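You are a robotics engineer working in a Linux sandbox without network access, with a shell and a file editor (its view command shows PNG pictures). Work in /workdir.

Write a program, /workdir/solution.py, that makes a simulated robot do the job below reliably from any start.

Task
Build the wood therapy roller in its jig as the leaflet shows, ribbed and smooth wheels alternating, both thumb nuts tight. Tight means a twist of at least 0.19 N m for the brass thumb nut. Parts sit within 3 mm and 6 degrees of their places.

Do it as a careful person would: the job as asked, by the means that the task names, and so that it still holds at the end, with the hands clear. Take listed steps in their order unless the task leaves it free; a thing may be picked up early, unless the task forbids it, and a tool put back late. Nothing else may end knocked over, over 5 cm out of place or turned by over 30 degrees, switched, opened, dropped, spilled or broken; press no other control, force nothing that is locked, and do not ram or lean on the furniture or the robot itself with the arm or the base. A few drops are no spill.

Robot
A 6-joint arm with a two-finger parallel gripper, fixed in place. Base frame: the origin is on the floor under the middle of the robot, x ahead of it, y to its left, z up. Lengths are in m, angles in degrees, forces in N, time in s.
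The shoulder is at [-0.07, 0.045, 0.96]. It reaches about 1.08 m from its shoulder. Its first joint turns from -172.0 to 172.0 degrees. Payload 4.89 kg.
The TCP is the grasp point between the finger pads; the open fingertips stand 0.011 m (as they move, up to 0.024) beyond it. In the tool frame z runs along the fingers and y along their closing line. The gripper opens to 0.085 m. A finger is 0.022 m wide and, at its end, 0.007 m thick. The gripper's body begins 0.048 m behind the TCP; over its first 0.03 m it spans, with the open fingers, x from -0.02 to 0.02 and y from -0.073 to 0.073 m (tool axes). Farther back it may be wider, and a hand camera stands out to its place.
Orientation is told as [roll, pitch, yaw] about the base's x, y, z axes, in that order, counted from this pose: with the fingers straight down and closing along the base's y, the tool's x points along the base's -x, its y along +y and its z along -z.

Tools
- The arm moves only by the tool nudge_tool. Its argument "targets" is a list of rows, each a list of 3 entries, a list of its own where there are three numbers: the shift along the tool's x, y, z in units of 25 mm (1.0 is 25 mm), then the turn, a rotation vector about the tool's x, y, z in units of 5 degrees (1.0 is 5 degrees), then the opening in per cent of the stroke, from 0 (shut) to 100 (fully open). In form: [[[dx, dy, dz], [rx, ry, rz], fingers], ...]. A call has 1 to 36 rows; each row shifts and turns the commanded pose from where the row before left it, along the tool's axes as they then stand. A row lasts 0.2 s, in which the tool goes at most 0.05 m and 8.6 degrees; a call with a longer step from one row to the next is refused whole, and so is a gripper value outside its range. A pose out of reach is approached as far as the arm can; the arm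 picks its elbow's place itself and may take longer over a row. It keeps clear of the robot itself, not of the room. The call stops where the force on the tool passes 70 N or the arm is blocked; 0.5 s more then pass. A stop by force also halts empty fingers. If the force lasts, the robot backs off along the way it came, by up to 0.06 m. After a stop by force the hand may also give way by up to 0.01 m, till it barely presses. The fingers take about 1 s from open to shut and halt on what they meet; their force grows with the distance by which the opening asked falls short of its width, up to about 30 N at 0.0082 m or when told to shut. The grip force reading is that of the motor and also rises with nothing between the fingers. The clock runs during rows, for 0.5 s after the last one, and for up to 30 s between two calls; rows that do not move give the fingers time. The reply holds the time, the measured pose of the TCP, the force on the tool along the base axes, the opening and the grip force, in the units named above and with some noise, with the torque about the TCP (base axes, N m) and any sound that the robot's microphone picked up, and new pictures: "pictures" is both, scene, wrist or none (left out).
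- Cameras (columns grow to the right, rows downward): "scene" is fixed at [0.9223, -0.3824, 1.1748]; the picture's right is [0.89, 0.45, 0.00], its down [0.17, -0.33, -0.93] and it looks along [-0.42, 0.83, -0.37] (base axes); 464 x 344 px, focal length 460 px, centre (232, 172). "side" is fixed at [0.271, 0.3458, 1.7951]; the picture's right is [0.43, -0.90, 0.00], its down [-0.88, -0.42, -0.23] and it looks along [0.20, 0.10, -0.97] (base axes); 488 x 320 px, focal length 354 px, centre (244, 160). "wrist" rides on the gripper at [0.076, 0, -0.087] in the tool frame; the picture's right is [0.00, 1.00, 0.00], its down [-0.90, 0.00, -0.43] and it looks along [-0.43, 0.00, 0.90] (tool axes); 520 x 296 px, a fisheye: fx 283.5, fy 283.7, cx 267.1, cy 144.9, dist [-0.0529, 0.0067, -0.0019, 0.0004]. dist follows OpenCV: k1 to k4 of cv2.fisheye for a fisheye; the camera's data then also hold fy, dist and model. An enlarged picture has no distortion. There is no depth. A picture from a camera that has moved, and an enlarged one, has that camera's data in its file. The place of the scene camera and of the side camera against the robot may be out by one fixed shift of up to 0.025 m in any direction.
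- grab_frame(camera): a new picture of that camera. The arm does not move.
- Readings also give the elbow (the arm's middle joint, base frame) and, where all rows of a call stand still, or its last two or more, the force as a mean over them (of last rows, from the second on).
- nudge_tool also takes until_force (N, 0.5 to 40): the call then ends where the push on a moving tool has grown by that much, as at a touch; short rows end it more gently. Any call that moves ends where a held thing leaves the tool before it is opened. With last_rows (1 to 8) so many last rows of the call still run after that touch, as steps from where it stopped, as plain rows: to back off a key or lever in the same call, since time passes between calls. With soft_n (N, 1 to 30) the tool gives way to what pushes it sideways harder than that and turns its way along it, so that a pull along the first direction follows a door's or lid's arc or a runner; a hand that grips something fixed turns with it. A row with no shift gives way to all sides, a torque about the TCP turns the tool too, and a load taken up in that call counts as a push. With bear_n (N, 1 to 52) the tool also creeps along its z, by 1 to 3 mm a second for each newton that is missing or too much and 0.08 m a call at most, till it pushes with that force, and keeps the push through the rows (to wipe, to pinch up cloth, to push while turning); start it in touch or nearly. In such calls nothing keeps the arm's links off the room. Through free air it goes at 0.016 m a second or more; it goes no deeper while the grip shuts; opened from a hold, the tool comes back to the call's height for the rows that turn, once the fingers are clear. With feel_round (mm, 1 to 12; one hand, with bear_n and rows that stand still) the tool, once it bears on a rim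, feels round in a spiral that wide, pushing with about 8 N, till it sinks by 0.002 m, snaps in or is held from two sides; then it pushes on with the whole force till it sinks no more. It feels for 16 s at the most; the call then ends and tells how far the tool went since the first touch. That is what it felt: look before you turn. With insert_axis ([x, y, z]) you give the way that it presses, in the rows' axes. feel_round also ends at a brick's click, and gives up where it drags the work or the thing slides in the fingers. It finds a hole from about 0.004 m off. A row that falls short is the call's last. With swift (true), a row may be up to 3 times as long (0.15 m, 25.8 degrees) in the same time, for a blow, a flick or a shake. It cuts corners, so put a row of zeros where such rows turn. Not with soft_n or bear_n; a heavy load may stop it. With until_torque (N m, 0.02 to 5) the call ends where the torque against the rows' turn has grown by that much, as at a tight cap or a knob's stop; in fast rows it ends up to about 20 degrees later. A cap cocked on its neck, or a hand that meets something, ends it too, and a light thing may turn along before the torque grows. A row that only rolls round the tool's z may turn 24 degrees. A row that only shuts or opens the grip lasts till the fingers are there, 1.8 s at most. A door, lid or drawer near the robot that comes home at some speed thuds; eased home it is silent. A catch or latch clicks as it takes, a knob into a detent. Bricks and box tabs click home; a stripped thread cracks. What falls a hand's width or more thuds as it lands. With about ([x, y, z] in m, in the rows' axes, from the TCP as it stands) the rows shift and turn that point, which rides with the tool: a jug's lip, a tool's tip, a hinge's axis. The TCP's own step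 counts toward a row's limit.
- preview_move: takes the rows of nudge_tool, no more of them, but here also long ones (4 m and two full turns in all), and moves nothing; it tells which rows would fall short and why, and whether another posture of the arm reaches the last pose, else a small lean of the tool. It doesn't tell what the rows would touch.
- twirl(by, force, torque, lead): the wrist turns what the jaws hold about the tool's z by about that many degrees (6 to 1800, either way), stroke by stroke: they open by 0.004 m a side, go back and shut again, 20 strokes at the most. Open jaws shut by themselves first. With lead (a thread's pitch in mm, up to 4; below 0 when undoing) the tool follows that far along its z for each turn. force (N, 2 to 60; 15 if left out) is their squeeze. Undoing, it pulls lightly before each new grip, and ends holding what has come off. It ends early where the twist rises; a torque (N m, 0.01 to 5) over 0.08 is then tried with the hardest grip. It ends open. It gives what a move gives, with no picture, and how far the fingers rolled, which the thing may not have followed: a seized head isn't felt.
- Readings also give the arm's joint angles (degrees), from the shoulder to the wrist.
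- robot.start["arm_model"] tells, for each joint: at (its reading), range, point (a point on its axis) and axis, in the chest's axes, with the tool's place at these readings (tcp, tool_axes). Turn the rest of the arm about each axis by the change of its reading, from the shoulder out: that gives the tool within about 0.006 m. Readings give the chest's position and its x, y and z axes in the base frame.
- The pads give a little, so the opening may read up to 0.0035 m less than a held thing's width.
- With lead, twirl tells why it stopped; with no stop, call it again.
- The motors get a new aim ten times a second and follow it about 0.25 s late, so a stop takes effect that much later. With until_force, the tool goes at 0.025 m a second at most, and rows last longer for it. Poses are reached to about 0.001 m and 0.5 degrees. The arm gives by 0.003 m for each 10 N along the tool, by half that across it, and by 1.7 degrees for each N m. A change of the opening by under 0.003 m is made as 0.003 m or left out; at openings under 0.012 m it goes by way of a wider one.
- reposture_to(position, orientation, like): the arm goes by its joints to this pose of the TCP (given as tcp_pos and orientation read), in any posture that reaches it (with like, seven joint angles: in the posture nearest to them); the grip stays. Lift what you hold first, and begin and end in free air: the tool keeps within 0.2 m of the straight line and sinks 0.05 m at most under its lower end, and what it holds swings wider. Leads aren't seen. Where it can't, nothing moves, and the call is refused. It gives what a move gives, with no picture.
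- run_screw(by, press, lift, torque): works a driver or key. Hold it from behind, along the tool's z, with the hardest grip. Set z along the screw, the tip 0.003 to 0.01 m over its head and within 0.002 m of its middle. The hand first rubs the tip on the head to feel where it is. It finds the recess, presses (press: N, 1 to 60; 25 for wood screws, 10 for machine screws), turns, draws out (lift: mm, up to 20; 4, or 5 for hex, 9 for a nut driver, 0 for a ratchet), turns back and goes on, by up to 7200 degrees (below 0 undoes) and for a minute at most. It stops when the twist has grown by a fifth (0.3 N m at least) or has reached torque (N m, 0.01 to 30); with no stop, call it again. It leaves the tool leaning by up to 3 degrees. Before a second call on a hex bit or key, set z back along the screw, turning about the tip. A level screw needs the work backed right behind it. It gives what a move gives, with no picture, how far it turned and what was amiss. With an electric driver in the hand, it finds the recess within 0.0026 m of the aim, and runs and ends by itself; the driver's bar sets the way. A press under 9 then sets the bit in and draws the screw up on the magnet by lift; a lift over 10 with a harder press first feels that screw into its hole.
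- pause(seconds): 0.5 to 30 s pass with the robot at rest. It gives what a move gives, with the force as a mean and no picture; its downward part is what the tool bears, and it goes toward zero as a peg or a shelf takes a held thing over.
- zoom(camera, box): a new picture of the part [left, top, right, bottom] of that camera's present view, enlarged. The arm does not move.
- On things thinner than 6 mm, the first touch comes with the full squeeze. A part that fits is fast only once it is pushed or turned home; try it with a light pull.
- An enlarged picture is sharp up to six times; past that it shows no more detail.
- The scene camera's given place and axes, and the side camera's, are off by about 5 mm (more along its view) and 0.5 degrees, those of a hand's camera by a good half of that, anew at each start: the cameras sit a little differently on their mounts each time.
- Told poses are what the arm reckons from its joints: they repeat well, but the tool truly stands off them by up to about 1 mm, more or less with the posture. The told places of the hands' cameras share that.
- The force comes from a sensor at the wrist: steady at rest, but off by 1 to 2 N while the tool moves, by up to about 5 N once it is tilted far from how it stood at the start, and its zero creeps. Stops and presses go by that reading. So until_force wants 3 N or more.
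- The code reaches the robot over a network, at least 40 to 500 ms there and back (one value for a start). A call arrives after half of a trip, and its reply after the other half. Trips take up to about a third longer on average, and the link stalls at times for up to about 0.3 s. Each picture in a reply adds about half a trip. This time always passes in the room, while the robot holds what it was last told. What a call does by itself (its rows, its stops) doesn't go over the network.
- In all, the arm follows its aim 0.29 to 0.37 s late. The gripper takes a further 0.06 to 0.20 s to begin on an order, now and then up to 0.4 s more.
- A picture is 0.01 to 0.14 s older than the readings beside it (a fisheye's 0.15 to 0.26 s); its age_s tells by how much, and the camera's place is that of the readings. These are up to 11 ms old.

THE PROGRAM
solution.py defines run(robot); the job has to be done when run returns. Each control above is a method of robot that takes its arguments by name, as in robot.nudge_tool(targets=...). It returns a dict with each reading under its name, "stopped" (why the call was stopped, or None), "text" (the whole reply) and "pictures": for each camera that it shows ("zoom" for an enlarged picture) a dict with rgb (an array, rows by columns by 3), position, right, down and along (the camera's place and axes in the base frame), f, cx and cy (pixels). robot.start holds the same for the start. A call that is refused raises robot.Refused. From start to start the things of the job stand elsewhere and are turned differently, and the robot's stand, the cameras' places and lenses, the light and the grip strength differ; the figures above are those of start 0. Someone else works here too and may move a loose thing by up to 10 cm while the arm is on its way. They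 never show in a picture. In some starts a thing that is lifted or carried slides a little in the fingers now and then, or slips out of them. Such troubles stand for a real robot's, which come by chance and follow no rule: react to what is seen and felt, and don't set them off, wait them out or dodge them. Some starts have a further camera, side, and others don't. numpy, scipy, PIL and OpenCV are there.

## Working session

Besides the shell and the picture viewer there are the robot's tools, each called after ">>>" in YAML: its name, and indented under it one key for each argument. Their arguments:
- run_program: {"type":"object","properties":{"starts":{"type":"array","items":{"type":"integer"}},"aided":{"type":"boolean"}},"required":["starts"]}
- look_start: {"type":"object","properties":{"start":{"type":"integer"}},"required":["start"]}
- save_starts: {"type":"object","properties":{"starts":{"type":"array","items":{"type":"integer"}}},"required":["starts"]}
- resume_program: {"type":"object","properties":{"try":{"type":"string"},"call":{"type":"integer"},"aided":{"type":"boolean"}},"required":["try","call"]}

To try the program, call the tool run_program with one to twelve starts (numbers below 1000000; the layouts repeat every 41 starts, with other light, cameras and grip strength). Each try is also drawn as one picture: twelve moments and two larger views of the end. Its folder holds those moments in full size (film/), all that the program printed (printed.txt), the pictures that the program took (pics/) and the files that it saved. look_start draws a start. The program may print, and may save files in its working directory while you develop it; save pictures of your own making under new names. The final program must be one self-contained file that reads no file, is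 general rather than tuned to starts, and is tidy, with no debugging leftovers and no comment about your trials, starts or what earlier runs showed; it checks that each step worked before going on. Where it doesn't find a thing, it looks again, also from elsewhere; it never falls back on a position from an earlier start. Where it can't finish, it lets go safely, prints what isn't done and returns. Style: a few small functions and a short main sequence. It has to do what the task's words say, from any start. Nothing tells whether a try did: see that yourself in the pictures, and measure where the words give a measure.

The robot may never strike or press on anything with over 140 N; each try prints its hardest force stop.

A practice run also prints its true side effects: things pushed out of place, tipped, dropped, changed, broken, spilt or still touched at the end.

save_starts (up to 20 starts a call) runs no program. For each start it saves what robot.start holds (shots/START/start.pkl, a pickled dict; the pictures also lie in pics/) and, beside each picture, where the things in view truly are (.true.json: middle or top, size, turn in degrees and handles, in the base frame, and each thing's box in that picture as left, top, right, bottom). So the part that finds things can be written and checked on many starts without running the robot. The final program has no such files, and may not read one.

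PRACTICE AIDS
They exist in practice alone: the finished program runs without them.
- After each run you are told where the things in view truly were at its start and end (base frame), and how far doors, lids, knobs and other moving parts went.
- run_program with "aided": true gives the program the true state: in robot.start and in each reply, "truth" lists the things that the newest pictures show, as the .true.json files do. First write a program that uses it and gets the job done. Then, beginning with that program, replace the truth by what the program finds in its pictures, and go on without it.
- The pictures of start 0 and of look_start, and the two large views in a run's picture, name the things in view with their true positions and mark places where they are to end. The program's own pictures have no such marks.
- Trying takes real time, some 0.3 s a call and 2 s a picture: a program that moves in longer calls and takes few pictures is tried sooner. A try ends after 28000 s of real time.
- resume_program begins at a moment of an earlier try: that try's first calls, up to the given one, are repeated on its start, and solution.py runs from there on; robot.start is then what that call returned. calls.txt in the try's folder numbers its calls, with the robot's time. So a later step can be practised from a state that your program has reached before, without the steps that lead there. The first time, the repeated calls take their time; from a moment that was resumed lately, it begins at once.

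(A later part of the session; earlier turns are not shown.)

```bash
cd /workdir; ls; wc -l src/*; cat build.sh; cat src/a_head.py src/b_models.py src/c_vision.py
```

```text
__pycache__
build.sh
dev.py
devhook.py
explib.py
fit.py
m1.py
mont.py
pics
rep.py
runs
shots
solution.py
src
start0
t1.py
t2.py
t3.py
t4.py
t5.py
t6.py
t7.py
t8.py
t9.py
tmp
vis.py
x1.py
x2.py
   72 src/a_head.py
   92 src/b_models.py
  205 src/c_vision.py
  131 src/d_arm.py
  339 src/e_job.py
  839 total
#!/bin/bash
cd /workdir
if [ "$1" = final ]; then cat src/[a-z]_*.py > solution.py; else cat src/[a-z]_*.py $1 devhook.py > solution.py; fi
python -m py_compile solution.py && wc -l solution.py
"""Builds the wood therapy roller in its jig: frame, four layers of wheels, side bar, thumb nuts.

Every part is found with the wrist camera by matching its edges to a model of its shape. The
camera's mounting is calibrated on the jig, and each carried part is measured again in the
fingers just before it goes into its place.
"""
from dataclasses import dataclass

import cv2
import numpy as np
from numpy.linalg import inv, norm
from scipy.ndimage import maximum_filter
from scipy.optimize import least_squares
from scipy.spatial.transform import Rotation, Slerp

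# The bench and the parts, in metres. A part's origin is the middle of its underside.
BENCH, TRAY = 0.740, 0.744
JIG_FLOOR, JIG_RIM = 0.015, 0.023
BAR_LENGTH, BAR_WIDTH, BAR_HEIGHT = 0.200, 0.034, 0.014
ROD_X = (-0.078, -0.026, 0.026, 0.078)          # the first rod carries the handle
ROD_TOP = (0.121, 0.108, 0.108, 0.121)
HANDLE_TOP = 0.0945
WHEEL_RADIUS, WHEEL_HEIGHT = 0.022, 0.020
NUT_RADIUS, NUT_HEIGHT = 0.013, 0.015

UP = np.array([0.0, 0.0, 1.0])


class Failed(Exception):
    """A step cannot be finished."""


# ---------------------------------------------------------------- geometry

def heading(yaw):
    return np.array([np.cos(np.radians(yaw)), np.sin(np.radians(yaw)), 0.0])


def nearest(angle, to, period=360):
    return (angle - to + period / 2) % period - period / 2 + to


def placed(position, yaw=0.0):
    """The 4 x 4 pose of an upright part."""
    pose = np.eye(4)
    pose[:3, :3] = Rotation.from_euler("z", yaw, degrees=True).as_matrix()
    pose[:3, 3] = position
    return pose


def changed(pose, step):
    """The pose shifted by step[:3] and turned by step[3:] (radians), in its own axes."""
    delta = np.eye(4)
    delta[:3, :3] = Rotation.from_rotvec(step[3:6]).as_matrix()
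    delta[:3, 3] = step[:3]
    return pose @ delta


def raised(pose, height):
    return placed(height * UP) @ pose


def carry(pose, points):
    return np.asarray(points) @ pose[:3, :3].T + pose[:3, 3]


def yaw_of(pose):
    return np.degrees(np.arctan2(pose[1, 0], pose[0, 0]))


def tilt_of(pose):
    return np.degrees(np.arccos(np.clip(pose[2, 2], -1, 1)))


# ---------------------------------------------------------------- shapes
# A shape gives, for an eye in the part's axes, rows of: a point of an edge, the edge's direction
# (the part lies to its left), and how the log colour inside exceeds that outside (zero: any way).

BRIGHT, WOOD, ANY = np.full(3, 0.58), np.array([1.4, 0.0, -1.4]), np.zeros(3)


def edge(points, direction, look):
    return np.hstack(np.broadcast_arrays(points, direction, look))


def circle(x, z, radius, look, count=32):
    outward = np.array([heading(a) for a in np.arange(count) * 360 / count])
    return edge([x, 0, z] + radius * outward, np.cross(UP, outward), look)


def outline(length, width, top, look, eye=None, rounding=0.0):
    """A box's upper edges; seen from an eye, the foot of each side that faces it instead."""
    rows = []
    for side in range(4):
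        outward, along = heading(90 * side), heading(90 * side + 90)
        depth, span = (length, width) if side % 2 == 0 else (width, length)
        middle = outward * depth / 2 + top * UP
        if eye is not None:
            ahead, height = (eye - middle) @ outward, eye[2] - top
            normal = (outward * height - UP * ahead) / np.hypot(ahead, height)
            middle[2] = rounding if ahead > 0 else top - rounding
            middle += rounding * (normal - outward)
        steps = np.linspace(-1, 1, int(span / 0.006) + 4)[:, None] * (span / 2 - 0.003 - 2 * rounding)
        rows.append(edge(middle + steps * along, along, look))
    return np.vstack(rows)


def flanks(x, bottom, top, radius, look, eye):
    """The two sides of an upright rod."""
    across = np.cross(UP, eye - [x, 0, 0])
    across /= max(norm(across), 1e-9)
    axis = [x, 0, 0] + np.linspace(bottom, top, 4 + int((top - bottom) / 0.007))[:, None] * UP
    return np.vstack([edge(axis + side * radius * across, side * UP, look) for side in (1, -1)])


def jig_shape(eye=None):
    return np.vstack([outline(0.236, 0.068, JIG_RIM, BRIGHT), outline(0.202, 0.036, JIG_RIM, -BRIGHT)])


def holes_shape(eye=None):
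    return np.vstack([circle(x, BAR_HEIGHT, 0.0046, -BRIGHT, 24) for x in ROD_X])


def bar_shape(eye=None):
    return np.vstack([outline(BAR_LENGTH, BAR_WIDTH, BAR_HEIGHT, ANY, eye), holes_shape()])


def wooden_base_shape(eye=None):
    return outline(BAR_LENGTH, BAR_WIDTH, BAR_HEIGHT, WOOD, eye, 0.0025)


def base_shape(eye=None):
    return outline(BAR_LENGTH, BAR_WIDTH, BAR_HEIGHT, ANY, eye, 0.0025)


def stud_shape(eye, x=0.0):
    return np.vstack([circle(x, ROD_TOP[0], 0.0021, ANY, 12), flanks(x, 0.110, 0.120, 0.0029, ANY, eye)])


def tips_shape(eye):
    return np.vstack([*(stud_shape(eye, x) for x in ROD_X[::3]), *(circle(x, ROD_TOP[1], 0.0028, ANY, 12) for x in ROD_X[1:3])])


def uprights_shape(eye):
    rods = [flanks(x, 0.022, 0.104, 0.004, ANY, eye) for x in ROD_X[1:]]
    handle = [flanks(ROD_X[0], 0.035, 0.076, 0.014, ANY, eye), circle(ROD_X[0], HANDLE_TOP, 0.0066, ANY, 16)]
    return np.vstack([tips_shape(eye), *rods, *handle])


def frame_shape(eye):
    return np.vstack([base_shape(eye), uprights_shape(eye)])


def bore_shape(eye=None):
    return circle(0, WHEEL_HEIGHT, 0.0045, -BRIGHT, 48)


def wheel_shape(eye=None):
    rims = [circle(0, WHEEL_HEIGHT, radius, ANY, 16) for radius in (0.019, 0.0205, 0.022)]
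    return np.vstack([bore_shape(), *rims])


def nut_shape(eye=None):
    return np.vstack([circle(0, NUT_HEIGHT, 0.00325, ANY), circle(0, NUT_HEIGHT, 0.0119, ANY, 48)])


# ---------------------------------------------------------------- seeing

def sample(image, pixels):
    flat = pixels.reshape(pixels.shape[0], -1, 2).astype(np.float32)
    return cv2.remap(image, flat[..., 0], flat[..., 1], cv2.INTER_LINEAR).reshape(*pixels.shape[:-1], -1)


def camera_pose(picture):
    pose = np.eye(4)
    pose[:3] = np.column_stack([picture[key] for key in ("right", "down", "along", "position")])
    return pose


def project(lens, camera, points):
    x, y, z = np.moveaxis((points - camera[:3, 3]) @ camera[:3, :3], -1, 0)
    scale = 1 / np.maximum(z, 1e-3)
    if "dist" in lens:
        radius = np.maximum(np.hypot(x, y), 1e-9)
        angle = np.arctan2(radius, z)
        scale = angle * np.polyval([*lens["dist"][::-1], 1], angle ** 2) / radius
    return np.stack([lens["f"] * x * scale + lens["cx"] - 0.5,
                     lens.get("fy", lens["f"]) * y * scale + lens["cy"] - 0.5], -1)


class Shot:
    """A wrist picture, with the camera's corrected pose and a mask of what the fingers leave free."""

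    def __init__(self, picture, mounting, tool, width):
        self.lens, self.tool = picture, tool
        self.mount(mounting)
        self.colour = cv2.GaussianBlur(np.log(picture["rgb"].astype(np.float32) + 12), (0, 0), 0.9)
        self.free = np.zeros(self.colour.shape[:2], np.float32)
        self.free[3:-3, 3:-3] = 1
        gap, tip = width / 2 - 0.001, finger_length(width)
        for side in (1, -1):
            for half, thick, back, front in ((0.013, 0.011, -0.02, tip + 0.001), (0.017, 0.034, -0.05, tip - 0.034)):
                corners = [[x, side * y, z] for x in (-half, half) for y in (gap, gap + thick) for z in (back, front)]
                hull = cv2.convexHull(np.round(self.project(carry(tool, corners))).astype(np.int32))
                cv2.fillConvexPoly(self.free, hull, 0)

    def mount(self, mounting):
        self.pose = changed(camera_pose(self.lens), mounting)

    def project(self, points):
        return project(self.lens, self.pose, points)

    def sees(self, points):
        return sample(self.free, self.project(points))[..., 0] > 0.99


def finger_length(width):
    """How far the fingertips stand beyond the TCP at this opening."""
    return np.sqrt(0.057 ** 2 - (width / 2 - 0.005) ** 2) - 0.0328


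def grid(centre, half, step, z):
    offsets = np.arange(-round(half / step), round(half / step) + 1) * step
    x, y = np.meshgrid(centre[0] + offsets, centre[1] + offsets)
    return np.stack([x, y, np.full_like(x, z)], -1)


def slopes(shot, points, step):
    """The colour's slopes along x and y over a level grid of points, zero where it is hidden."""
    pixels = shot.project(points)
    middle = len(points) // 2
    spacing = norm(pixels[middle, middle + 1] - pixels[middle, middle])
    source = cv2.GaussianBlur(shot.colour, (0, 0), spacing / 2) if spacing > 1.5 else shot.colour
    flat = sample(source, pixels)
    free = cv2.erode((sample(shot.free, pixels)[..., 0] > 0.99).astype(np.float32), np.ones((3, 3)))
    return [cv2.Sobel(flat, -1, *axis) * free[..., None] / 4 for axis in ((1, 0), (0, 1))], free


def scan(shots, shape, floor, centre, half, step, yaws=(0,), count=1, apart=0.03):
    """The best places (score, pose) of a flat shape on a part that stands at the height floor."""
    rows = shape()
    look = rows[np.abs(rows[:, 6]).argmax(), 6:]
    sign = np.sign(rows[:, 6:] @ look)
    points = grid(centre, half, step, floor + rows[0, 2])
    fields, seen = 0, 0
    for shot in shots:
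        (gx, gy), free = slopes(shot, points, step)
        power = (gx ** 2 + gy ** 2).sum(2) + 0.15 ** 2
        size = np.sqrt((gx @ look) ** 2 + (gy @ look) ** 2 + 0.12 ** 2)
        fields = fields + np.array([(gx ** 2 - gy ** 2).sum(2) / power, 2 * (gx * gy).sum(2) / power,
                                    gx @ look / size, gy @ look / size], np.float32)
        seen = seen + free
    fields /= np.maximum(seen, 1)
    span = int(norm(rows[:, :2], axis=1).max() / step) + 2
    best, turn = np.full(points.shape[:2], -1.0), np.zeros(points.shape[:2])
    for yaw in yaws:
        cells = np.round(carry(placed([0, 0, 0], yaw), rows[:, :3]) / step).astype(int) + span
        inward = np.arctan2(rows[:, 4], rows[:, 3]) + np.radians(yaw + 90)
        weights = [(sign == 0) * np.cos(2 * inward), (sign == 0) * np.sin(2 * inward),
                   sign * np.cos(inward), sign * np.sin(inward)]
        score = 0
        for field, weight in zip(fields, weights):
            if weight.any():
                kernel = np.zeros((2 * span + 1,) * 2, np.float32)
                np.add.at(kernel, (cells[:, 1], cells[:, 0]), weight / len(rows))
                score = score + cv2.filter2D(field, -1, kernel, borderType=cv2.BORDER_CONSTANT)
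        turn[score > best] = yaw
        best = np.maximum(best, score)
    peaks = np.argwhere((best == maximum_filter(best, int(apart / step) * 2 + 1)) & (best > 0.05))
    peaks = sorted(map(tuple, peaks), key=lambda cell: -best[cell])[:count]
    return [(best[cell], placed([*points[cell][:2], floor], turn[cell])) for cell in peaks]


def find_edges(shot, shape, pose, reach):
    """Looks across the shape's edges in the picture, as far as reach (m).

    Gives the model points that found an edge, those edges' pixels and normals, the size of a pixel
    at each, and how many points were in view.
    """
    rows = shape(carry(inv(pose), shot.pose[:3, 3]))
    rows = rows[shot.sees(carry(pose, rows[:, :3]))]
    if not len(rows):
        return np.zeros((0, 3)), np.zeros((0, 2)), np.zeros((0, 2)), np.zeros(0), 0
    points = carry(pose, rows[:, :3])
    pixels = shot.project(points)
    along = shot.project(carry(pose, rows[:, :3] + 1e-4 * rows[:, 3:6])) - pixels
    normals = along[:, ::-1] * [-1, 1] / norm(along, axis=1, keepdims=True)
    size = norm(points - shot.pose[:3, 3], axis=1) / shot.lens["f"]
    limit = max(reach / np.median(size), 1.5)
    offsets = np.arange(-np.ceil(limit) - 1.5, np.ceil(limit) + 1.6, 0.5)
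    profile = sample(shot.colour, pixels[:, None] + offsets[:, None] * normals[:, None])
    fall, offsets = profile[:, :-4] - profile[:, 4:], offsets[2:-2]
    strength = np.where(rows[:, 6:7] != 0, np.einsum("nkc,nc->nk", fall, rows[:, 6:]), norm(fall, axis=2))
    before, here, after = strength[:, :-2], strength[:, 1:-1], strength[:, 2:]
    merit = np.sqrt(np.maximum(here, 0)) * np.exp(-0.5 * (offsets[1:-1] / limit) ** 2)
    merit *= (here >= before) & (here >= after) & (here > 0.07)
    cell = np.arange(len(rows)), merit.argmax(1)
    bend = np.minimum(before[cell] - 2 * here[cell] + after[cell], -1e-6)
    offset = offsets[1:-1][cell[1]] + 0.25 * (before[cell] - after[cell]) / bend
    hit = merit[cell] > 0
    return rows[hit, :3], (pixels + offset[:, None] * normals)[hit], normals[hit], size[hit], len(rows)


def misfit(shot, pose, edges):
    points, pixels, normals, size, _ = edges
    return ((shot.project(carry(pose, points)) - pixels) * normals).sum(1) * size


def fit(shots, shape, pose, spread, reach=0.003, mounting=None):
    """Refines a pose on the shape's edges; gives the pose and the share of its edges that are there.

    spread tells how far the pose may be off: x, y, z in mm, then three turns in degrees. With
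    mounting, that array is refined as well, in place.
    """
    spread = np.array([*spread, *([4, 4, 5, 0.4, 0.4, 0.4] if mounting is not None else [])], float)
    spread *= np.resize([1e-3] * 3 + [np.pi / 180] * 3, len(spread))

    def guess(x):
        if mounting is not None:
            mounting[:] = (x * spread)[6:]
            for shot in shots:
                shot.mount(mounting)
        return changed(pose, x * spread)

    x = np.zeros(len(spread))
    for reach in np.geomspace(reach, 0.0006, 4):
        found = [find_edges(shot, shape, guess(x), reach) for shot in shots]
        scales = [np.maximum(reach / 4, edges[3] / 2) for edges in found]

        def errors(x):
            now = guess(x)
            gaps = np.concatenate([misfit(s, now, e) / scale for s, e, scale in zip(shots, found, scales)])
            return np.concatenate([np.sign(gaps) * np.sqrt(np.log1p(gaps ** 2)), x])

        x = least_squares(errors, x, max_nfev=12).x
    best = guess(x)
    close = sum((np.abs(misfit(s, best, e)) < np.maximum(0.0004, 0.7 * e[3])).sum() for s, e in zip(shots, found))
    return best, close / max(sum(edges[4] for edges in found), len(shape(np.ones(3))) * 0.4)


def colours(shots, points):
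    """The log colours at these points, from each shot that shows nearly all of them."""
    return [sample(shot.colour, shot.project(points)) for shot in shots if shot.sees(points).mean() > 0.8]


def paleness(shots, wheel):
    rings = colours(shots, carry(wheel, circle(0, 0.019, 0.012, ANY)[:, :3]))
    return np.median(rings) if rings else 0.0


def ribbing(shots, wheel):
    """How strongly the colour round a wheel's rim swings with its sixteen ribs."""
    rims = carry(wheel, np.array([circle(0, 0.016, radius, ANY, 96)[:, :3] for radius in (0.018, 0.0205)]))
    swings = [norm(np.fft.rfft(ring, axis=1)[:, 16], axis=1).max() / 48 for ring in colours(shots, rims)]
    return max(swings, default=0.0)


def clutter(shots, part, width, yaws):
    """For each yaw of the hand, how much there is to see where its fingers would come down."""
    step, totals = 0.001, np.zeros(len(yaws))
    points = grid(part[:2, 3], width / 2 + 0.03, step, TRAY + 0.008)
    offsets = points - part[:3, 3]
    for shot in shots:
        (gx, gy), free = slopes(shot, points, step)
        edges = np.clip(np.sqrt(gx ** 2 + gy ** 2).max(2) - 0.06, 0, 0.2)
        for k, yaw in enumerate(yaws):
            along, across = np.abs(offsets @ heading(yaw)), np.abs(offsets @ heading(yaw + 90)) - width / 2
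            totals[k] += edges[(along < 0.016) & (across > 0.005) & (across < 0.021)].sum()
    return totals / len(shots)
```

```bash
cd /workdir; cat src/d_arm.py src/e_job.py; cat devhook.py
```

```text
# ---------------------------------------------------------------- the arm

CLEAR = 0.92        # with the TCP this high, the hand and what it carries pass over the rods
STROKE = 0.085


def hand(position, yaw, lean=0.0):
    """A pose of the tool: fingers down, leaning toward the heading yaw, the camera behind them."""
    return changed(placed(position, yaw), [0, 0, 0, 0, np.radians(180 - lean), 0])


class Arm:
    """Moves the tool between poses and takes pictures; held is a carried part's pose in the tool."""

    def __init__(self, robot):
        self.robot, self.opening, self.mounting = robot, STROKE, np.zeros(6)
        self.held, self.held_width = None, 0.0
        self.read(robot.start)
        self.pivot = np.array([*robot.start["arm_model"]["point"][0][:2], 0.0])
        self.lens = robot.start["pictures"]["wrist"]
        self.eye = inv(self.tool) @ camera_pose(self.lens)

    def read(self, reply):
        self.reply, self.width = reply, reply["grip_width"]
        self.tool = placed(reply["tcp_pos"])
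        self.tool[:3, :3] = Rotation.from_euler("xyz", reply["orientation"], degrees=True).as_matrix() * [-1, 1, -1]
        if self.held is not None and self.width < self.held_width - 0.007:
            self.held = None
            raise Failed("it slipped out of the fingers")

    def azimuth(self, pose):
        x, y, _ = pose[:3, 3] - self.pivot
        return np.degrees(np.arctan2(y, x))

    def distance(self, pose):
        return norm((pose[:3, 3] - self.pivot)[:2])

    def outward(self, pose, by):
        return placed(by * heading(self.azimuth(pose))) @ pose

    def row(self, shift=(0, 0, 0), turn=(0, 0, 0)):
        return [[float(v) / 0.025 for v in shift], [float(v) / 5 for v in turn], 100 * self.opening / STROKE]

    def path(self, start, goal, step=0.04, turn=7.5):
        """Rows from pose to pose that begin and end gently and keep the last joint within its range."""
        yaws = [nearest(yaw_of(pose) + 180, self.azimuth(pose) - 9) for pose in (start, goal)]
        leans = Rotation.from_matrix([(placed(0, -yaw) @ pose)[:3, :3] for yaw, pose in zip(yaws, (start, goal))])
        shift = goal[:3, 3] - start[:3, 3]
        angle = abs(yaws[1] - yaws[0]) + np.degrees((leans[0].inv() * leans[1]).magnitude())
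        count = int(np.ceil(max(norm(shift) / step, angle / turn, 0.1)))
        shares = [1.0] if count == 1 else [*(np.arange(count) + 0.5) / count, 1.0]
        rows, last = [], start
        for share, lean in zip(shares, Slerp([0, 1], leans)(shares).as_matrix()):
            pose = placed(start[:3, 3] + share * shift, yaws[0] + share * (yaws[1] - yaws[0]))
            pose[:3, :3] = pose[:3, :3] @ lean
            delta, last = inv(last) @ pose, pose
            rows.append(self.row(delta[:3, 3], Rotation.from_matrix(delta[:3, :3]).as_rotvec(degrees=True)))
        return rows

    def reaches(self, pose):
        if self.distance(pose) < 0.85:
            return True
        rows = self.path(self.tool, self.outward(pose, -0.1), 1, 90)
        rows += self.path(self.outward(pose, -0.1), self.outward(pose, 0.002), 1, 90)
        return "every row is in reach" in self.robot.preview_move(targets=rows)["text"]

    def leaning(self, pose):
        """The pose, leaned outward about the fingertips as far as it takes to be within reach."""
        tips = placed(carry(pose, [0, 0, 0.024]), self.azimuth(pose))
        for lean in (0, 1.5, 3, 5, 8, 12, 18):
            leaned = changed(tips, [0, 0, 0, 0, -np.radians(lean), 0]) @ inv(tips) @ pose
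            if self.reaches(leaned):
                return leaned
        raise Failed("a place is out of reach")

    def move(self, *goals, step=0.04, **options):
        """Goes through these poses; tells whether it got there without a stop."""
        rows = [row for start, goal in zip((self.tool, *goals), goals) for row in self.path(start, goal, step)]
        rows.append(self.row())
        for first in range(0, len(rows), 36):
            self.read(self.robot.nudge_tool(targets=rows[first:first + 36], **options))
            if self.reply["stopped"]:
                return False
        return True

    def ease(self, goal, force=5):
        """Goes slowly and stops at a touch; tells whether it got there."""
        return self.move(goal, step=0.01, until_force=force)

    def above(self, pose):
        """The pose drawn back along the fingers until they are clear of everything."""
        return self.leaning(changed(pose, [0, 0, max(CLEAR - pose[2, 3], 0) / pose[2, 2], 0, 0, 0]))

    def travel(self, goal, opening=None):
        """Goes up, across and down; empty fingers take the opening once they are up."""
        way = [self.above(goal), goal] if goal[2, 3] < CLEAR else [goal]
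        arrived = self.tool[2, 3] > CLEAR - 0.005 or self.move(self.above(self.tool))
        self.opening = self.opening if opening is None else opening
        if not (arrived and self.move(*way)):
            raise Failed("the arm met something on its way")

    def grip(self, opening):
        self.held, self.opening = None, min(opening, STROKE)
        self.read(self.robot.nudge_tool(targets=[self.row()]))

    def shot(self, reply):
        picture = next(iter(reply["pictures"].values()))
        return Shot(picture, self.mounting, camera_pose(picture) @ inv(self.eye), self.width)

    def snap(self):
        return self.shot(self.robot.grab_frame(camera="wrist"))

    def zoom(self, point, radius):
        camera = changed(self.tool @ self.eye, self.mounting)
        size = np.array(self.lens["rgb"].shape[1::-1])
        middle = np.clip(project(self.lens, camera, point), 20, size - 20)
        half = min(self.lens["f"] * radius / norm(point - camera[:3, 3]), 145)
        box = np.clip([middle - half, middle + half], 0, size).astype(int).ravel().tolist()
        return self.shot(self.robot.zoom(camera="wrist", box=box))

    def view(self, point, radius, yaw, height=CLEAR, angle=18):
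        """Goes to look down at a point, at this angle from the vertical, and takes a close picture."""
        back = (height - self.eye[2, 3] - point[2]) * np.tan(np.radians(angle)) - self.eye[0, 3]
        place = [point[0], point[1], height] - back * heading(yaw)
        pose = hand(place, yaw)
        while not self.reaches(pose):
            pose = self.outward(pose, -0.015)
        self.travel(pose, STROKE)
        return self.zoom(point, radius)


# ---------------------------------------------------------------- finding parts

@dataclass(frozen=True)
class Kind:
    name: str
    coarse: object      # its shape for a search from afar
    shape: object       # its shape from close by
    middle: float       # the height that a close picture of it is aimed at
    radius: float       # how much such a picture has to show
    width: float        # between the fingers
    hold: float         # where the pads press, above its underside
    beyond: float       # how far the fingertips reach past that
    round: bool = True


FRAME = Kind("frame", wooden_base_shape, frame_shape, 0.04, 0.125, 0.060, 0.092, 0.014, round=False)
BAR = Kind("side bar", bar_shape, bar_shape, BAR_HEIGHT, 0.125, BAR_WIDTH, 0.007, 0.0045, round=False)
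RIBBED = Kind("ribbed wheel", wheel_shape, bore_shape, WHEEL_HEIGHT, 0.06, 0.0432, 0.010, 0.006)
SMOOTH = Kind("smooth wheel", wheel_shape, bore_shape, WHEEL_HEIGHT, 0.06, 0.0428, 0.010, 0.006)
NUT = Kind("thumb nut", nut_shape, nut_shape, NUT_HEIGHT, 0.05, 0.0255, 0.0075, 0.005)

AREA = (0.65, 0.45), 0.5        # the middle and half the side of the square that is searched
FLAT = 0.05, 0.05               # the spread in tilt of a part that lies on its underside


class Cell:
    """The arm and what is known about the bench."""

    def __init__(self, robot):
        self.arm = Arm(robot)
        self.views, self.stock, self.surveys = [], {}, 0
        self.jig = self.frame = None
        self.in_hand = None     # the kind of the part that was taken last, and where it lay
        self.spots = []         # places within easy reach that parts have been taken from


def survey(cell):
    """Takes new pictures of the whole bench, each time from somewhat different places."""
    arm = cell.arm
    shift = (0, 8, -8)[cell.surveys % 3]
    stations = sorted([(60, 0.54), (48, 0.70), (30, 0.54), (18, 0.68)], reverse=arm.azimuth(arm.tool) > 40)
    cell.views, cell.stock, cell.surveys = [], {}, cell.surveys + 1
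    for azimuth, distance in stations:
        arm.travel(hand(arm.pivot + distance * heading(azimuth + shift) + 1.08 * UP, azimuth + shift), STROKE)
        cell.views.append(arm.snap())


def in_jig(cell, pose):
    x, y, _ = carry(inv(cell.jig), pose[:3, 3])
    return abs(x) < 0.11 and abs(y) < 0.025


def candidates(cell, kind, doubt):
    """Where the survey shows this kind of part, the best place first; with doubt, less clear ones too."""
    views = cell.views
    if kind.round:
        found = scan(views, kind.coarse, TRAY - 0.001, *AREA, 0.001 if kind is NUT else 0.0015, count=16, apart=0.018)
    else:
        found = scan(views, kind.coarse, TRAY, *AREA, 0.002, range(0, 180, 2), 5, 0.02)
        found = [fit(views, kind.shape, pose @ placed(0, turn), (4, 4, 2, *FLAT, 2), 0.005)[::-1]
                 for _, pose in found for turn in ((0, 180) if kind is FRAME else (0,))]
        found.sort(key=lambda item: -item[0])
    least = (0.6 if kind.coarse is wheel_shape else 0.5) - 0.05 * doubt
    poses = [pose for score, pose in found if score > least and not in_jig(cell, pose)]
    if kind.coarse is not wheel_shape:
        return poses[:2 + doubt]
    poses = [pose for pose in poses if doubt > 1 or (paleness(views, pose) > 4.92) == (kind is RIBBED)]
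    return sorted(poses, key=cell.arm.distance) if not doubt else poses


def match(kind, shot, guess):
    """The part's pose in a close picture, near a guess; None if it is not there."""
    if kind.round:
        guesses = [pose for _, pose in scan([shot], kind.shape, guess[2, 3], guess[:2, 3], 0.03, 0.0004)]
        fits = [fit([shot], kind.shape, pose, (2, 2, 0.1, *FLAT, 0.01), 0.001) for pose in guesses]
    else:
        guesses = [guess, guess @ placed(0, 180)] if kind is FRAME else [guess]
        fits = [fit([shot], kind.shape, pose, (4, 4, 2, *FLAT, 2), 0.005) for pose in guesses]
    pose, quality = max(fits, key=lambda item: item[1], default=(None, 0))
    return pose if quality > 0.5 else None


def inspect(arm, kind, guess):
    """Looks closely from above; gives the part's pose and the picture, or None if it is not there."""
    height, angle = (CLEAR, 12) if kind.round else (CLEAR + 0.04, 22)
    shot = arm.view(carry(guess, kind.middle * UP), kind.radius, grip_yaws(arm, kind, guess)[0], height, angle)
    pose = match(kind, shot, guess)
    if pose is None or kind.coarse is wheel_shape and (ribbing([shot], pose) > 0.05) != (kind is RIBBED):
        return None
    return pose, shot


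def locate(cell, kind):
    for doubt in (0, 0, 1, 2):
        if kind not in cell.stock:
            cell.stock[kind] = candidates(cell, kind, doubt)
        while cell.stock[kind]:
            found = inspect(cell.arm, kind, cell.stock[kind][0])
            if found:
                return found
            cell.stock[kind].pop(0)
        survey(cell)
    raise Failed(f"no {kind.name} is to be seen")


def find_jig(cell, calibrate=False):
    """Finds the jig, and on request calibrates the camera's mounting on it."""
    arm = cell.arm
    for _ in range(3):
        survey(cell)
        for _, guess in scan(cell.views, jig_shape, BENCH, *AREA, 0.002, range(0, 180, 2), 2):
            middle, ahead = guess[:3, 3] + JIG_RIM * UP, arm.azimuth(guess)
            shots = [arm.view(middle, 0.13, ahead + turn, 0.96 - abs(turn) / 2250) for turn in (-90, 0, 90)]
            mounting = np.zeros(6) if calibrate else None
            pose, quality = fit(cell.views + shots, jig_shape, guess, (5, 5, 0.01, 0.01, 0.01, 3), 0.008, mounting)
            if quality > 0.5:
                arm.mounting = mounting if calibrate else arm.mounting
                cell.jig = pose
                return
    raise Failed("the jig is not to be seen")


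def jig_in_place(cell, shot):
    pose, quality = fit([shot], jig_shape, cell.jig, (2, 2, 0.3, *FLAT, 1), 0.004)
    return quality > 0.3 and norm(pose[:3, 3] - cell.jig[:3, 3]) < 0.003


def measure_frame(cell, guess, shape=uprights_shape):
    """Measures the frame from both sides, and checks that it stands in the jig."""
    arm = cell.arm
    yaw = nearest(yaw_of(guess), arm.azimuth(guess), 180)
    shots = [arm.view(carry(guess, 0.09 * UP), 0.11, yaw + turn, 0.98) for turn in (-60, 60)]
    fits = [fit(shots, shape, guess @ placed(0, turn), (2, 2, 2, 1, 1, 1), 0.003) for turn in (0, 180)]
    pose, quality = max(fits, key=lambda item: item[1])
    if quality < 0.4 or abs(pose[2, 3] - BENCH - JIG_FLOOR) > 0.0025 or tilt_of(pose) > 2:
        raise Failed("the frame does not stand in the jig")
    cell.frame = placed([*carry(pose, 0.11 * UP)[:2], pose[2, 3]], yaw_of(pose))


# ---------------------------------------------------------------- taking and placing parts

def grip_yaws(arm, kind, pose):
    """The yaws at which the hand can take the part, the easiest first."""
    ahead = arm.azimuth(pose)
    if kind.round:
        return sorted(ahead + np.arange(-90, 91, 10), key=lambda yaw: abs(yaw - ahead))
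    return [nearest(yaw_of(pose) + 90 * (kind is FRAME), ahead, 180)]


def plan_grasp(arm, kind, pose, shot):
    """The yaw with most room for the fingers, and the most upright pose of the tool that reaches."""
    yaws = np.array(grip_yaws(arm, kind, pose))
    if kind.round:
        turns = np.abs(yaws - yaws[0]) * (0.01 if arm.distance(pose) < 0.9 else 0.1)
        yaws = yaws[np.argsort(clutter([shot], pose, kind.width, yaws) + turns)]
    for yaw in yaws:
        for lean in range(0, 43, 6):
            shift = [-0.011 * np.sin(np.radians(lean)), 0, kind.beyond - finger_length(kind.width)]
            tool = changed(hand(carry(pose, kind.hold * UP), yaw, lean), [*shift, 0, 0, 0])
            if arm.reaches(raised(tool, 0.05)):
                return yaw, tool
    raise Failed(f"the {kind.name} is out of reach")


def grasp(cell, kind, pose, shot):
    """Takes a part that has just been inspected, and lifts it a little."""
    arm = cell.arm
    yaw, tool = plan_grasp(arm, kind, pose, shot)
    arm.travel(raised(tool, 0.05), kind.width + 0.014)
    closer = arm.zoom(carry(pose, kind.middle * UP), kind.radius)
    seen = match(kind, closer, pose)
    if seen is None or norm(seen[:3, 3] - pose[:3, 3]) > 0.006:
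        raise Failed(f"the {kind.name} has been moved")
    seen, _ = fit([shot, closer], kind.shape, pose, (3, 3, 3, *FLAT, 0.01 if kind.round else 1), 0.003)
    tool = placed(seen[:3, 3] - pose[:3, 3]) @ tool
    if not (arm.ease(raised(tool, 0.015)) and arm.ease(tool)) and arm.tool[2, 3] > tool[2, 3] + 0.003:
        raise Failed(f"the fingers met something beside the {kind.name}")
    arm.grip(0)
    if abs(arm.width - kind.width) > 0.004:
        raise Failed(f"the fingers missed the {kind.name}")
    cell.in_hand = kind, placed(seen[:3, 3], yaw) if kind.round else seen
    arm.held, arm.held_width = inv(arm.tool) @ cell.in_hand[1], arm.width
    arm.held[1, 3] = 0
    measure_held(arm, kind, (2, 1, 0.2, *FLAT, 0.01 if kind.round else 1))
    arm.move(raised(arm.tool, 0.03), step=0.015)


def measure_held(arm, kind, spread, reach=0.002):
    """Measures how the part sits in the fingers."""
    shot = arm.zoom(carry(arm.tool @ arm.held, kind.middle * UP), 0.035 if kind.round else kind.radius)
    pose, quality = fit([shot], kind.shape, shot.tool @ arm.held, spread, reach)
    arm.held = inv(shot.tool) @ pose
    return quality


def release(arm):
    arm.grip(arm.held_width + 0.013)
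    arm.move(raised(arm.tool, 0.025), arm.above(raised(arm.tool, 0.025)))


def set_down(arm, pose):
    arm.travel(raised(pose, 0.03) @ inv(arm.held))
    arm.ease(raised(pose, -0.006) @ inv(arm.held))
    release(arm)


def fetch(cell, kind):
    """Takes a part. A round one that only a leaning hand reaches is brought nearer and taken again."""
    arm = cell.arm
    grasp(cell, kind, *locate(cell, kind))
    if kind.round and arm.tool[2, 2] > -0.999:
        spot = placed(min(cell.spots, key=lambda spot: norm(spot - arm.tool[:3, 3])))
        set_down(arm, spot @ placed(0, arm.azimuth(spot)))
        cell.stock[kind][0] = spot
        grasp(cell, kind, *locate(cell, kind))
    if arm.distance(cell.in_hand[1]) < 0.87:
        cell.spots.append(cell.in_hand[1][:3, 3])


def facing_out(arm, target):
    """The target, turned end for end if the hand comes to it more easily that way."""
    tool = target @ inv(arm.held)
    return target if abs(nearest(yaw_of(tool) + 180 - arm.azimuth(tool), 0)) <= 90 else target @ placed(0, 180)


def lower(cell, target, entry, accuracy=0.001):
    """Lowers the held part into its place, which it meets at the height entry above it.

    Where it lands on an edge, it is lifted and tried a little to the side.
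    """
    arm, kind = cell.arm, cell.in_hand[0]

    def aim(height, aside=0):
        return arm.leaning(target @ placed(aside + height * UP) @ inv(arm.held))

    arm.travel(aim(entry + 0.02))
    measure_held(arm, kind, (4, 4, 0.2, *FLAT, 0.01) if kind.round else (4, 4, 6, 2, 2, 2), 0.004)
    if not jig_in_place(cell, arm.snap()):
        raise Failed("the jig has been moved")
    for aside in [0, 0, *(2 * accuracy * heading(yaw) for yaw in (0, 180, 60, 240, 120, 300))]:
        for _ in range(3):
            goal = aim(entry + 0.004, aside)
            arm.ease(goal)
            if norm(arm.tool[:2, 3] - goal[:2, 3]) < accuracy:
                break
        arm.ease(aim(-0.003, aside), 6)
        if (arm.tool @ arm.held)[2, 3] < target[2, 3] + 0.003:
            cell.stock.get(kind, [None]).pop(0)
            return
        arm.move(raised(arm.tool, 0.004))
    raise Failed(f"the {kind.name} does not go into its place")


# ---------------------------------------------------------------- the steps

def seat_frame(cell):
    fetch(cell, FRAME)
    target = facing_out(cell.arm, raised(cell.jig, JIG_FLOOR))
    lower(cell, target, JIG_RIM - JIG_FLOOR)
    release(cell.arm)
    measure_frame(cell, target)


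def thread_wheel(cell, layer, rod):
    arm = cell.arm
    kind = RIBBED if (layer + rod) % 2 else SMOOTH
    fetch(cell, kind)
    seat = BAR_HEIGHT + layer * WHEEL_HEIGHT
    lowest = max(seat, ROD_TOP[rod] - 0.062)
    lower(cell, facing_out(arm, cell.frame @ placed([ROD_X[rod], 0, lowest])), ROD_TOP[rod] - lowest)
    release(arm)
    shot = arm.zoom(carry(cell.frame, 0.1 * UP), 0.11)
    cell.frame, _ = fit([shot], tips_shape, cell.frame, (1, 1, 0.1, *FLAT, 0.4), 0.0015)
    wheel = cell.frame @ placed([ROD_X[rod], 0, seat])
    ribbing([shot], wheel), paleness([shot], wheel)


def lay_bar(cell):
    fetch(cell, BAR)
    lower(cell, facing_out(cell.arm, raised(cell.frame, HANDLE_TOP)), ROD_TOP[0] - HANDLE_TOP)
    release(cell.arm)


def tighten_nut(cell, rod):
    arm = cell.arm
    stud = cell.frame @ placed([ROD_X[rod], 0, 0])
    shots = [arm.view(carry(stud, ROD_TOP[rod] * UP), 0.03, arm.azimuth(stud) + turn) for turn in (70, -70)]
    stud, _ = fit(shots, stud_shape, stud, (2, 2, 0.5, *FLAT, 0.01), 0.002)
    fetch(cell, NUT)
    lower(cell, facing_out(arm, raised(stud, ROD_TOP[rod] - 0.005)), 0.005, 0.0004)
    arm.held = None
    for _ in range(5):
        arm.read(arm.robot.twirl(by=1800, force=15, torque=0.3, lead=1.0))
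        if "rose to the torque" in arm.reply["text"]:
            break
    shot = arm.zoom(carry(stud, 0.12 * UP), 0.04)
    fit([shot], nut_shape, raised(stud, HANDLE_TOP + BAR_HEIGHT), (0.5, 0.5, 4, *FLAT, 0.01), 0.003)
    release(arm)


def recover(cell):
    """Puts back what is held, and makes sure again where the jig and the frame are."""
    arm = cell.arm
    if arm.held is not None:
        set_down(arm, cell.in_hand[1])
    else:
        arm.grip(max(arm.opening, arm.held_width + 0.013))
    shot = arm.view(carry(cell.jig, JIG_RIM * UP), 0.13, arm.azimuth(cell.jig), 0.96)
    if not jig_in_place(cell, shot):
        find_jig(cell)
    if cell.frame is not None:
        measure_frame(cell, raised(cell.jig, JIG_FLOOR), tips_shape)


def attempt(cell, step, *arguments):
    for _ in range(6):
        try:
            return step(cell, *arguments)
        except Failed as trouble:
            reason = trouble
        recover(cell)
    raise reason


def run(robot):
    cell = Cell(robot)
    try:
        find_jig(cell, calibrate=True)
        attempt(cell, seat_frame)
        for layer in range(4):
            for rod in (1, 2, 3):
                attempt(cell, thread_wheel, layer, rod)
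        attempt(cell, lay_bar)
        for rod in (0, 3):
            attempt(cell, tighten_nut, rod)
    except (Failed, robot.Refused) as trouble:
        print("Not done:", trouble)


# ================= development hooks
import pickle, time, traceback, inspect as _inspect
np.set_printoptions(precision=2,suppress=True,linewidth=200)
_L=open('log.txt','w'); _FITS=[]; _T={'n':0,'truth':[]}
def log(*a): print(*a,file=_L,flush=True)
def _p(p): return '[%.1f %.1f %.1f y%.1f t%.1f]'%(*(p[:3,3]*1e3),yaw_of(p),tilt_of(p))
class _Robot:
    def __init__(s,r): s._r=r; s.start=r.start; s.Refused=r.Refused
    def __getattr__(s,name):
        def f(**k):
            t0=time.time(); r=getattr(s._r,name)(**k); _T['n']+=1; _T[name]=_T.get(name,0)+time.time()-t0; _T['#'+name]=_T.get('#'+name,0)+1
            if r.get('truth') and r.get('pictures'): _T['truth']=r['truth']
            for p in (r.get('pictures') or {}).values(): p['n']=_T['n']
            if name=='nudge_tool':
                log('    #%d t%.0f rows%d g%.0f %s -> %s %s w%.1f F%s %s'%(_T['n'],r['clock'],len(k['targets']),k['targets'][-1][2],' '.join(f'{a}={b}' for a,b in k.items() if a!='targets'),(np.array(r['tcp_pos'])*1e3).round(1),r['orientation'],r['grip_width']*1e3,r['force'],(r['stopped'] or '')[:150]),*[l for l in r['text'].split('\n') if any(w in l for w in('sound','heard','short','felt','feel'))])
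            elif name in('twirl','pause'): log('    #%d'%_T['n'],name,k,' | '.join(l for l in r['text'].split('\n') if not l.startswith(('chest','elbow','joint'))))
            return r
        return f
def _near(p):
    if not _T['truth']: return ''
    t=min(_T['truth'],key=lambda t:norm(np.array(t['centre'][:2])-p[:2,3])+abs(t['foot_top_z'][0]-p[2,3]))
    return 'true %s d=%s dz=%.1f yaw%.0f tilt%.0f'%(t['name'],((p[:2,3]-t['centre'][:2])*1e3).round(1),(p[2,3]-t['foot_top_z'][0])*1e3,t['yaw'],t['tilt'])
_fit=fit
def fit(shots,shape,pose,spread,reach=0.003,mounting=None):
    p,q=_fit(shots,shape,pose,spread,reach,mounting)
    who=_inspect.stack(0)[1].function
    if who not in('candidates','<listcomp>'):
        d=inv(pose)@p
        log('  fit',who,shape.__name__,[s.lens['n'] for s in shots],_p(p),'q%.2f'%q,'step',(d[:3,3]*1e3).round(1),_near(p),*([] if mounting is None else [mounting[:3]*1e3,np.degrees(mounting[3:])]))
        _FITS.append(dict(who=who,shape=shape.__name__,n=[s.lens['n'] for s in shots],prior=pose,spread=spread,reach=reach,pose=p,q=q,truth=_T['truth']))
    return p,q
_SHOTS={}
_init=Shot.__init__
def _shot(s,picture,mounting,tool,width):
    _init(s,picture,mounting,tool,width); _SHOTS[picture['n']]=dict({k:v for k,v in picture.items() if k!='rgb'},tool=tool,width=width,mounting=mounting.copy())
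Shot.__init__=_shot
def _wrap(name,show=None):
    f=globals().get(name)
    if f is None: return
    def g(*a,**k):
        if not show: log(name,*[getattr(x,'name',x) for x in a if isinstance(x,(int,Kind))])
        try: r=f(*a,**k)
        except Failed as e: log('!! FAILED in',name,':',e); raise
        if show: log('  ',name,show(r))
        return r
    globals()[name]=g
for _n in 'survey find_jig seat_frame thread_wheel lay_bar tighten_nut set_down recover'.split(): _wrap(_n)
_wrap('ribbing',lambda r:'%.3f'%r); _wrap('clutter',lambda r:r.round(0)); _wrap('paleness_dev',lambda r:r)
_wrap('candidates',lambda r:[(round(p[0,3]*1e3),round(p[1,3]*1e3)) for p in r])
_pal=paleness
def paleness(shots,w):
    r=_pal(shots,w)
    if len(shots)==1: log('   paleness %.2f'%r)
    return r
_run=run
def run(robot):
    t=time.time()
    try: _run(_Robot(robot))
    except Exception: log(traceback.format_exc()); print(traceback.format_exc()[-600:])
    log({k:round(v) for k,v in _T.items() if k!='truth'},'cpu',time.process_time(),'real',time.time()-t)
    pickle.dump((_SHOTS,_FITS),open('meta.pkl','wb'))
```

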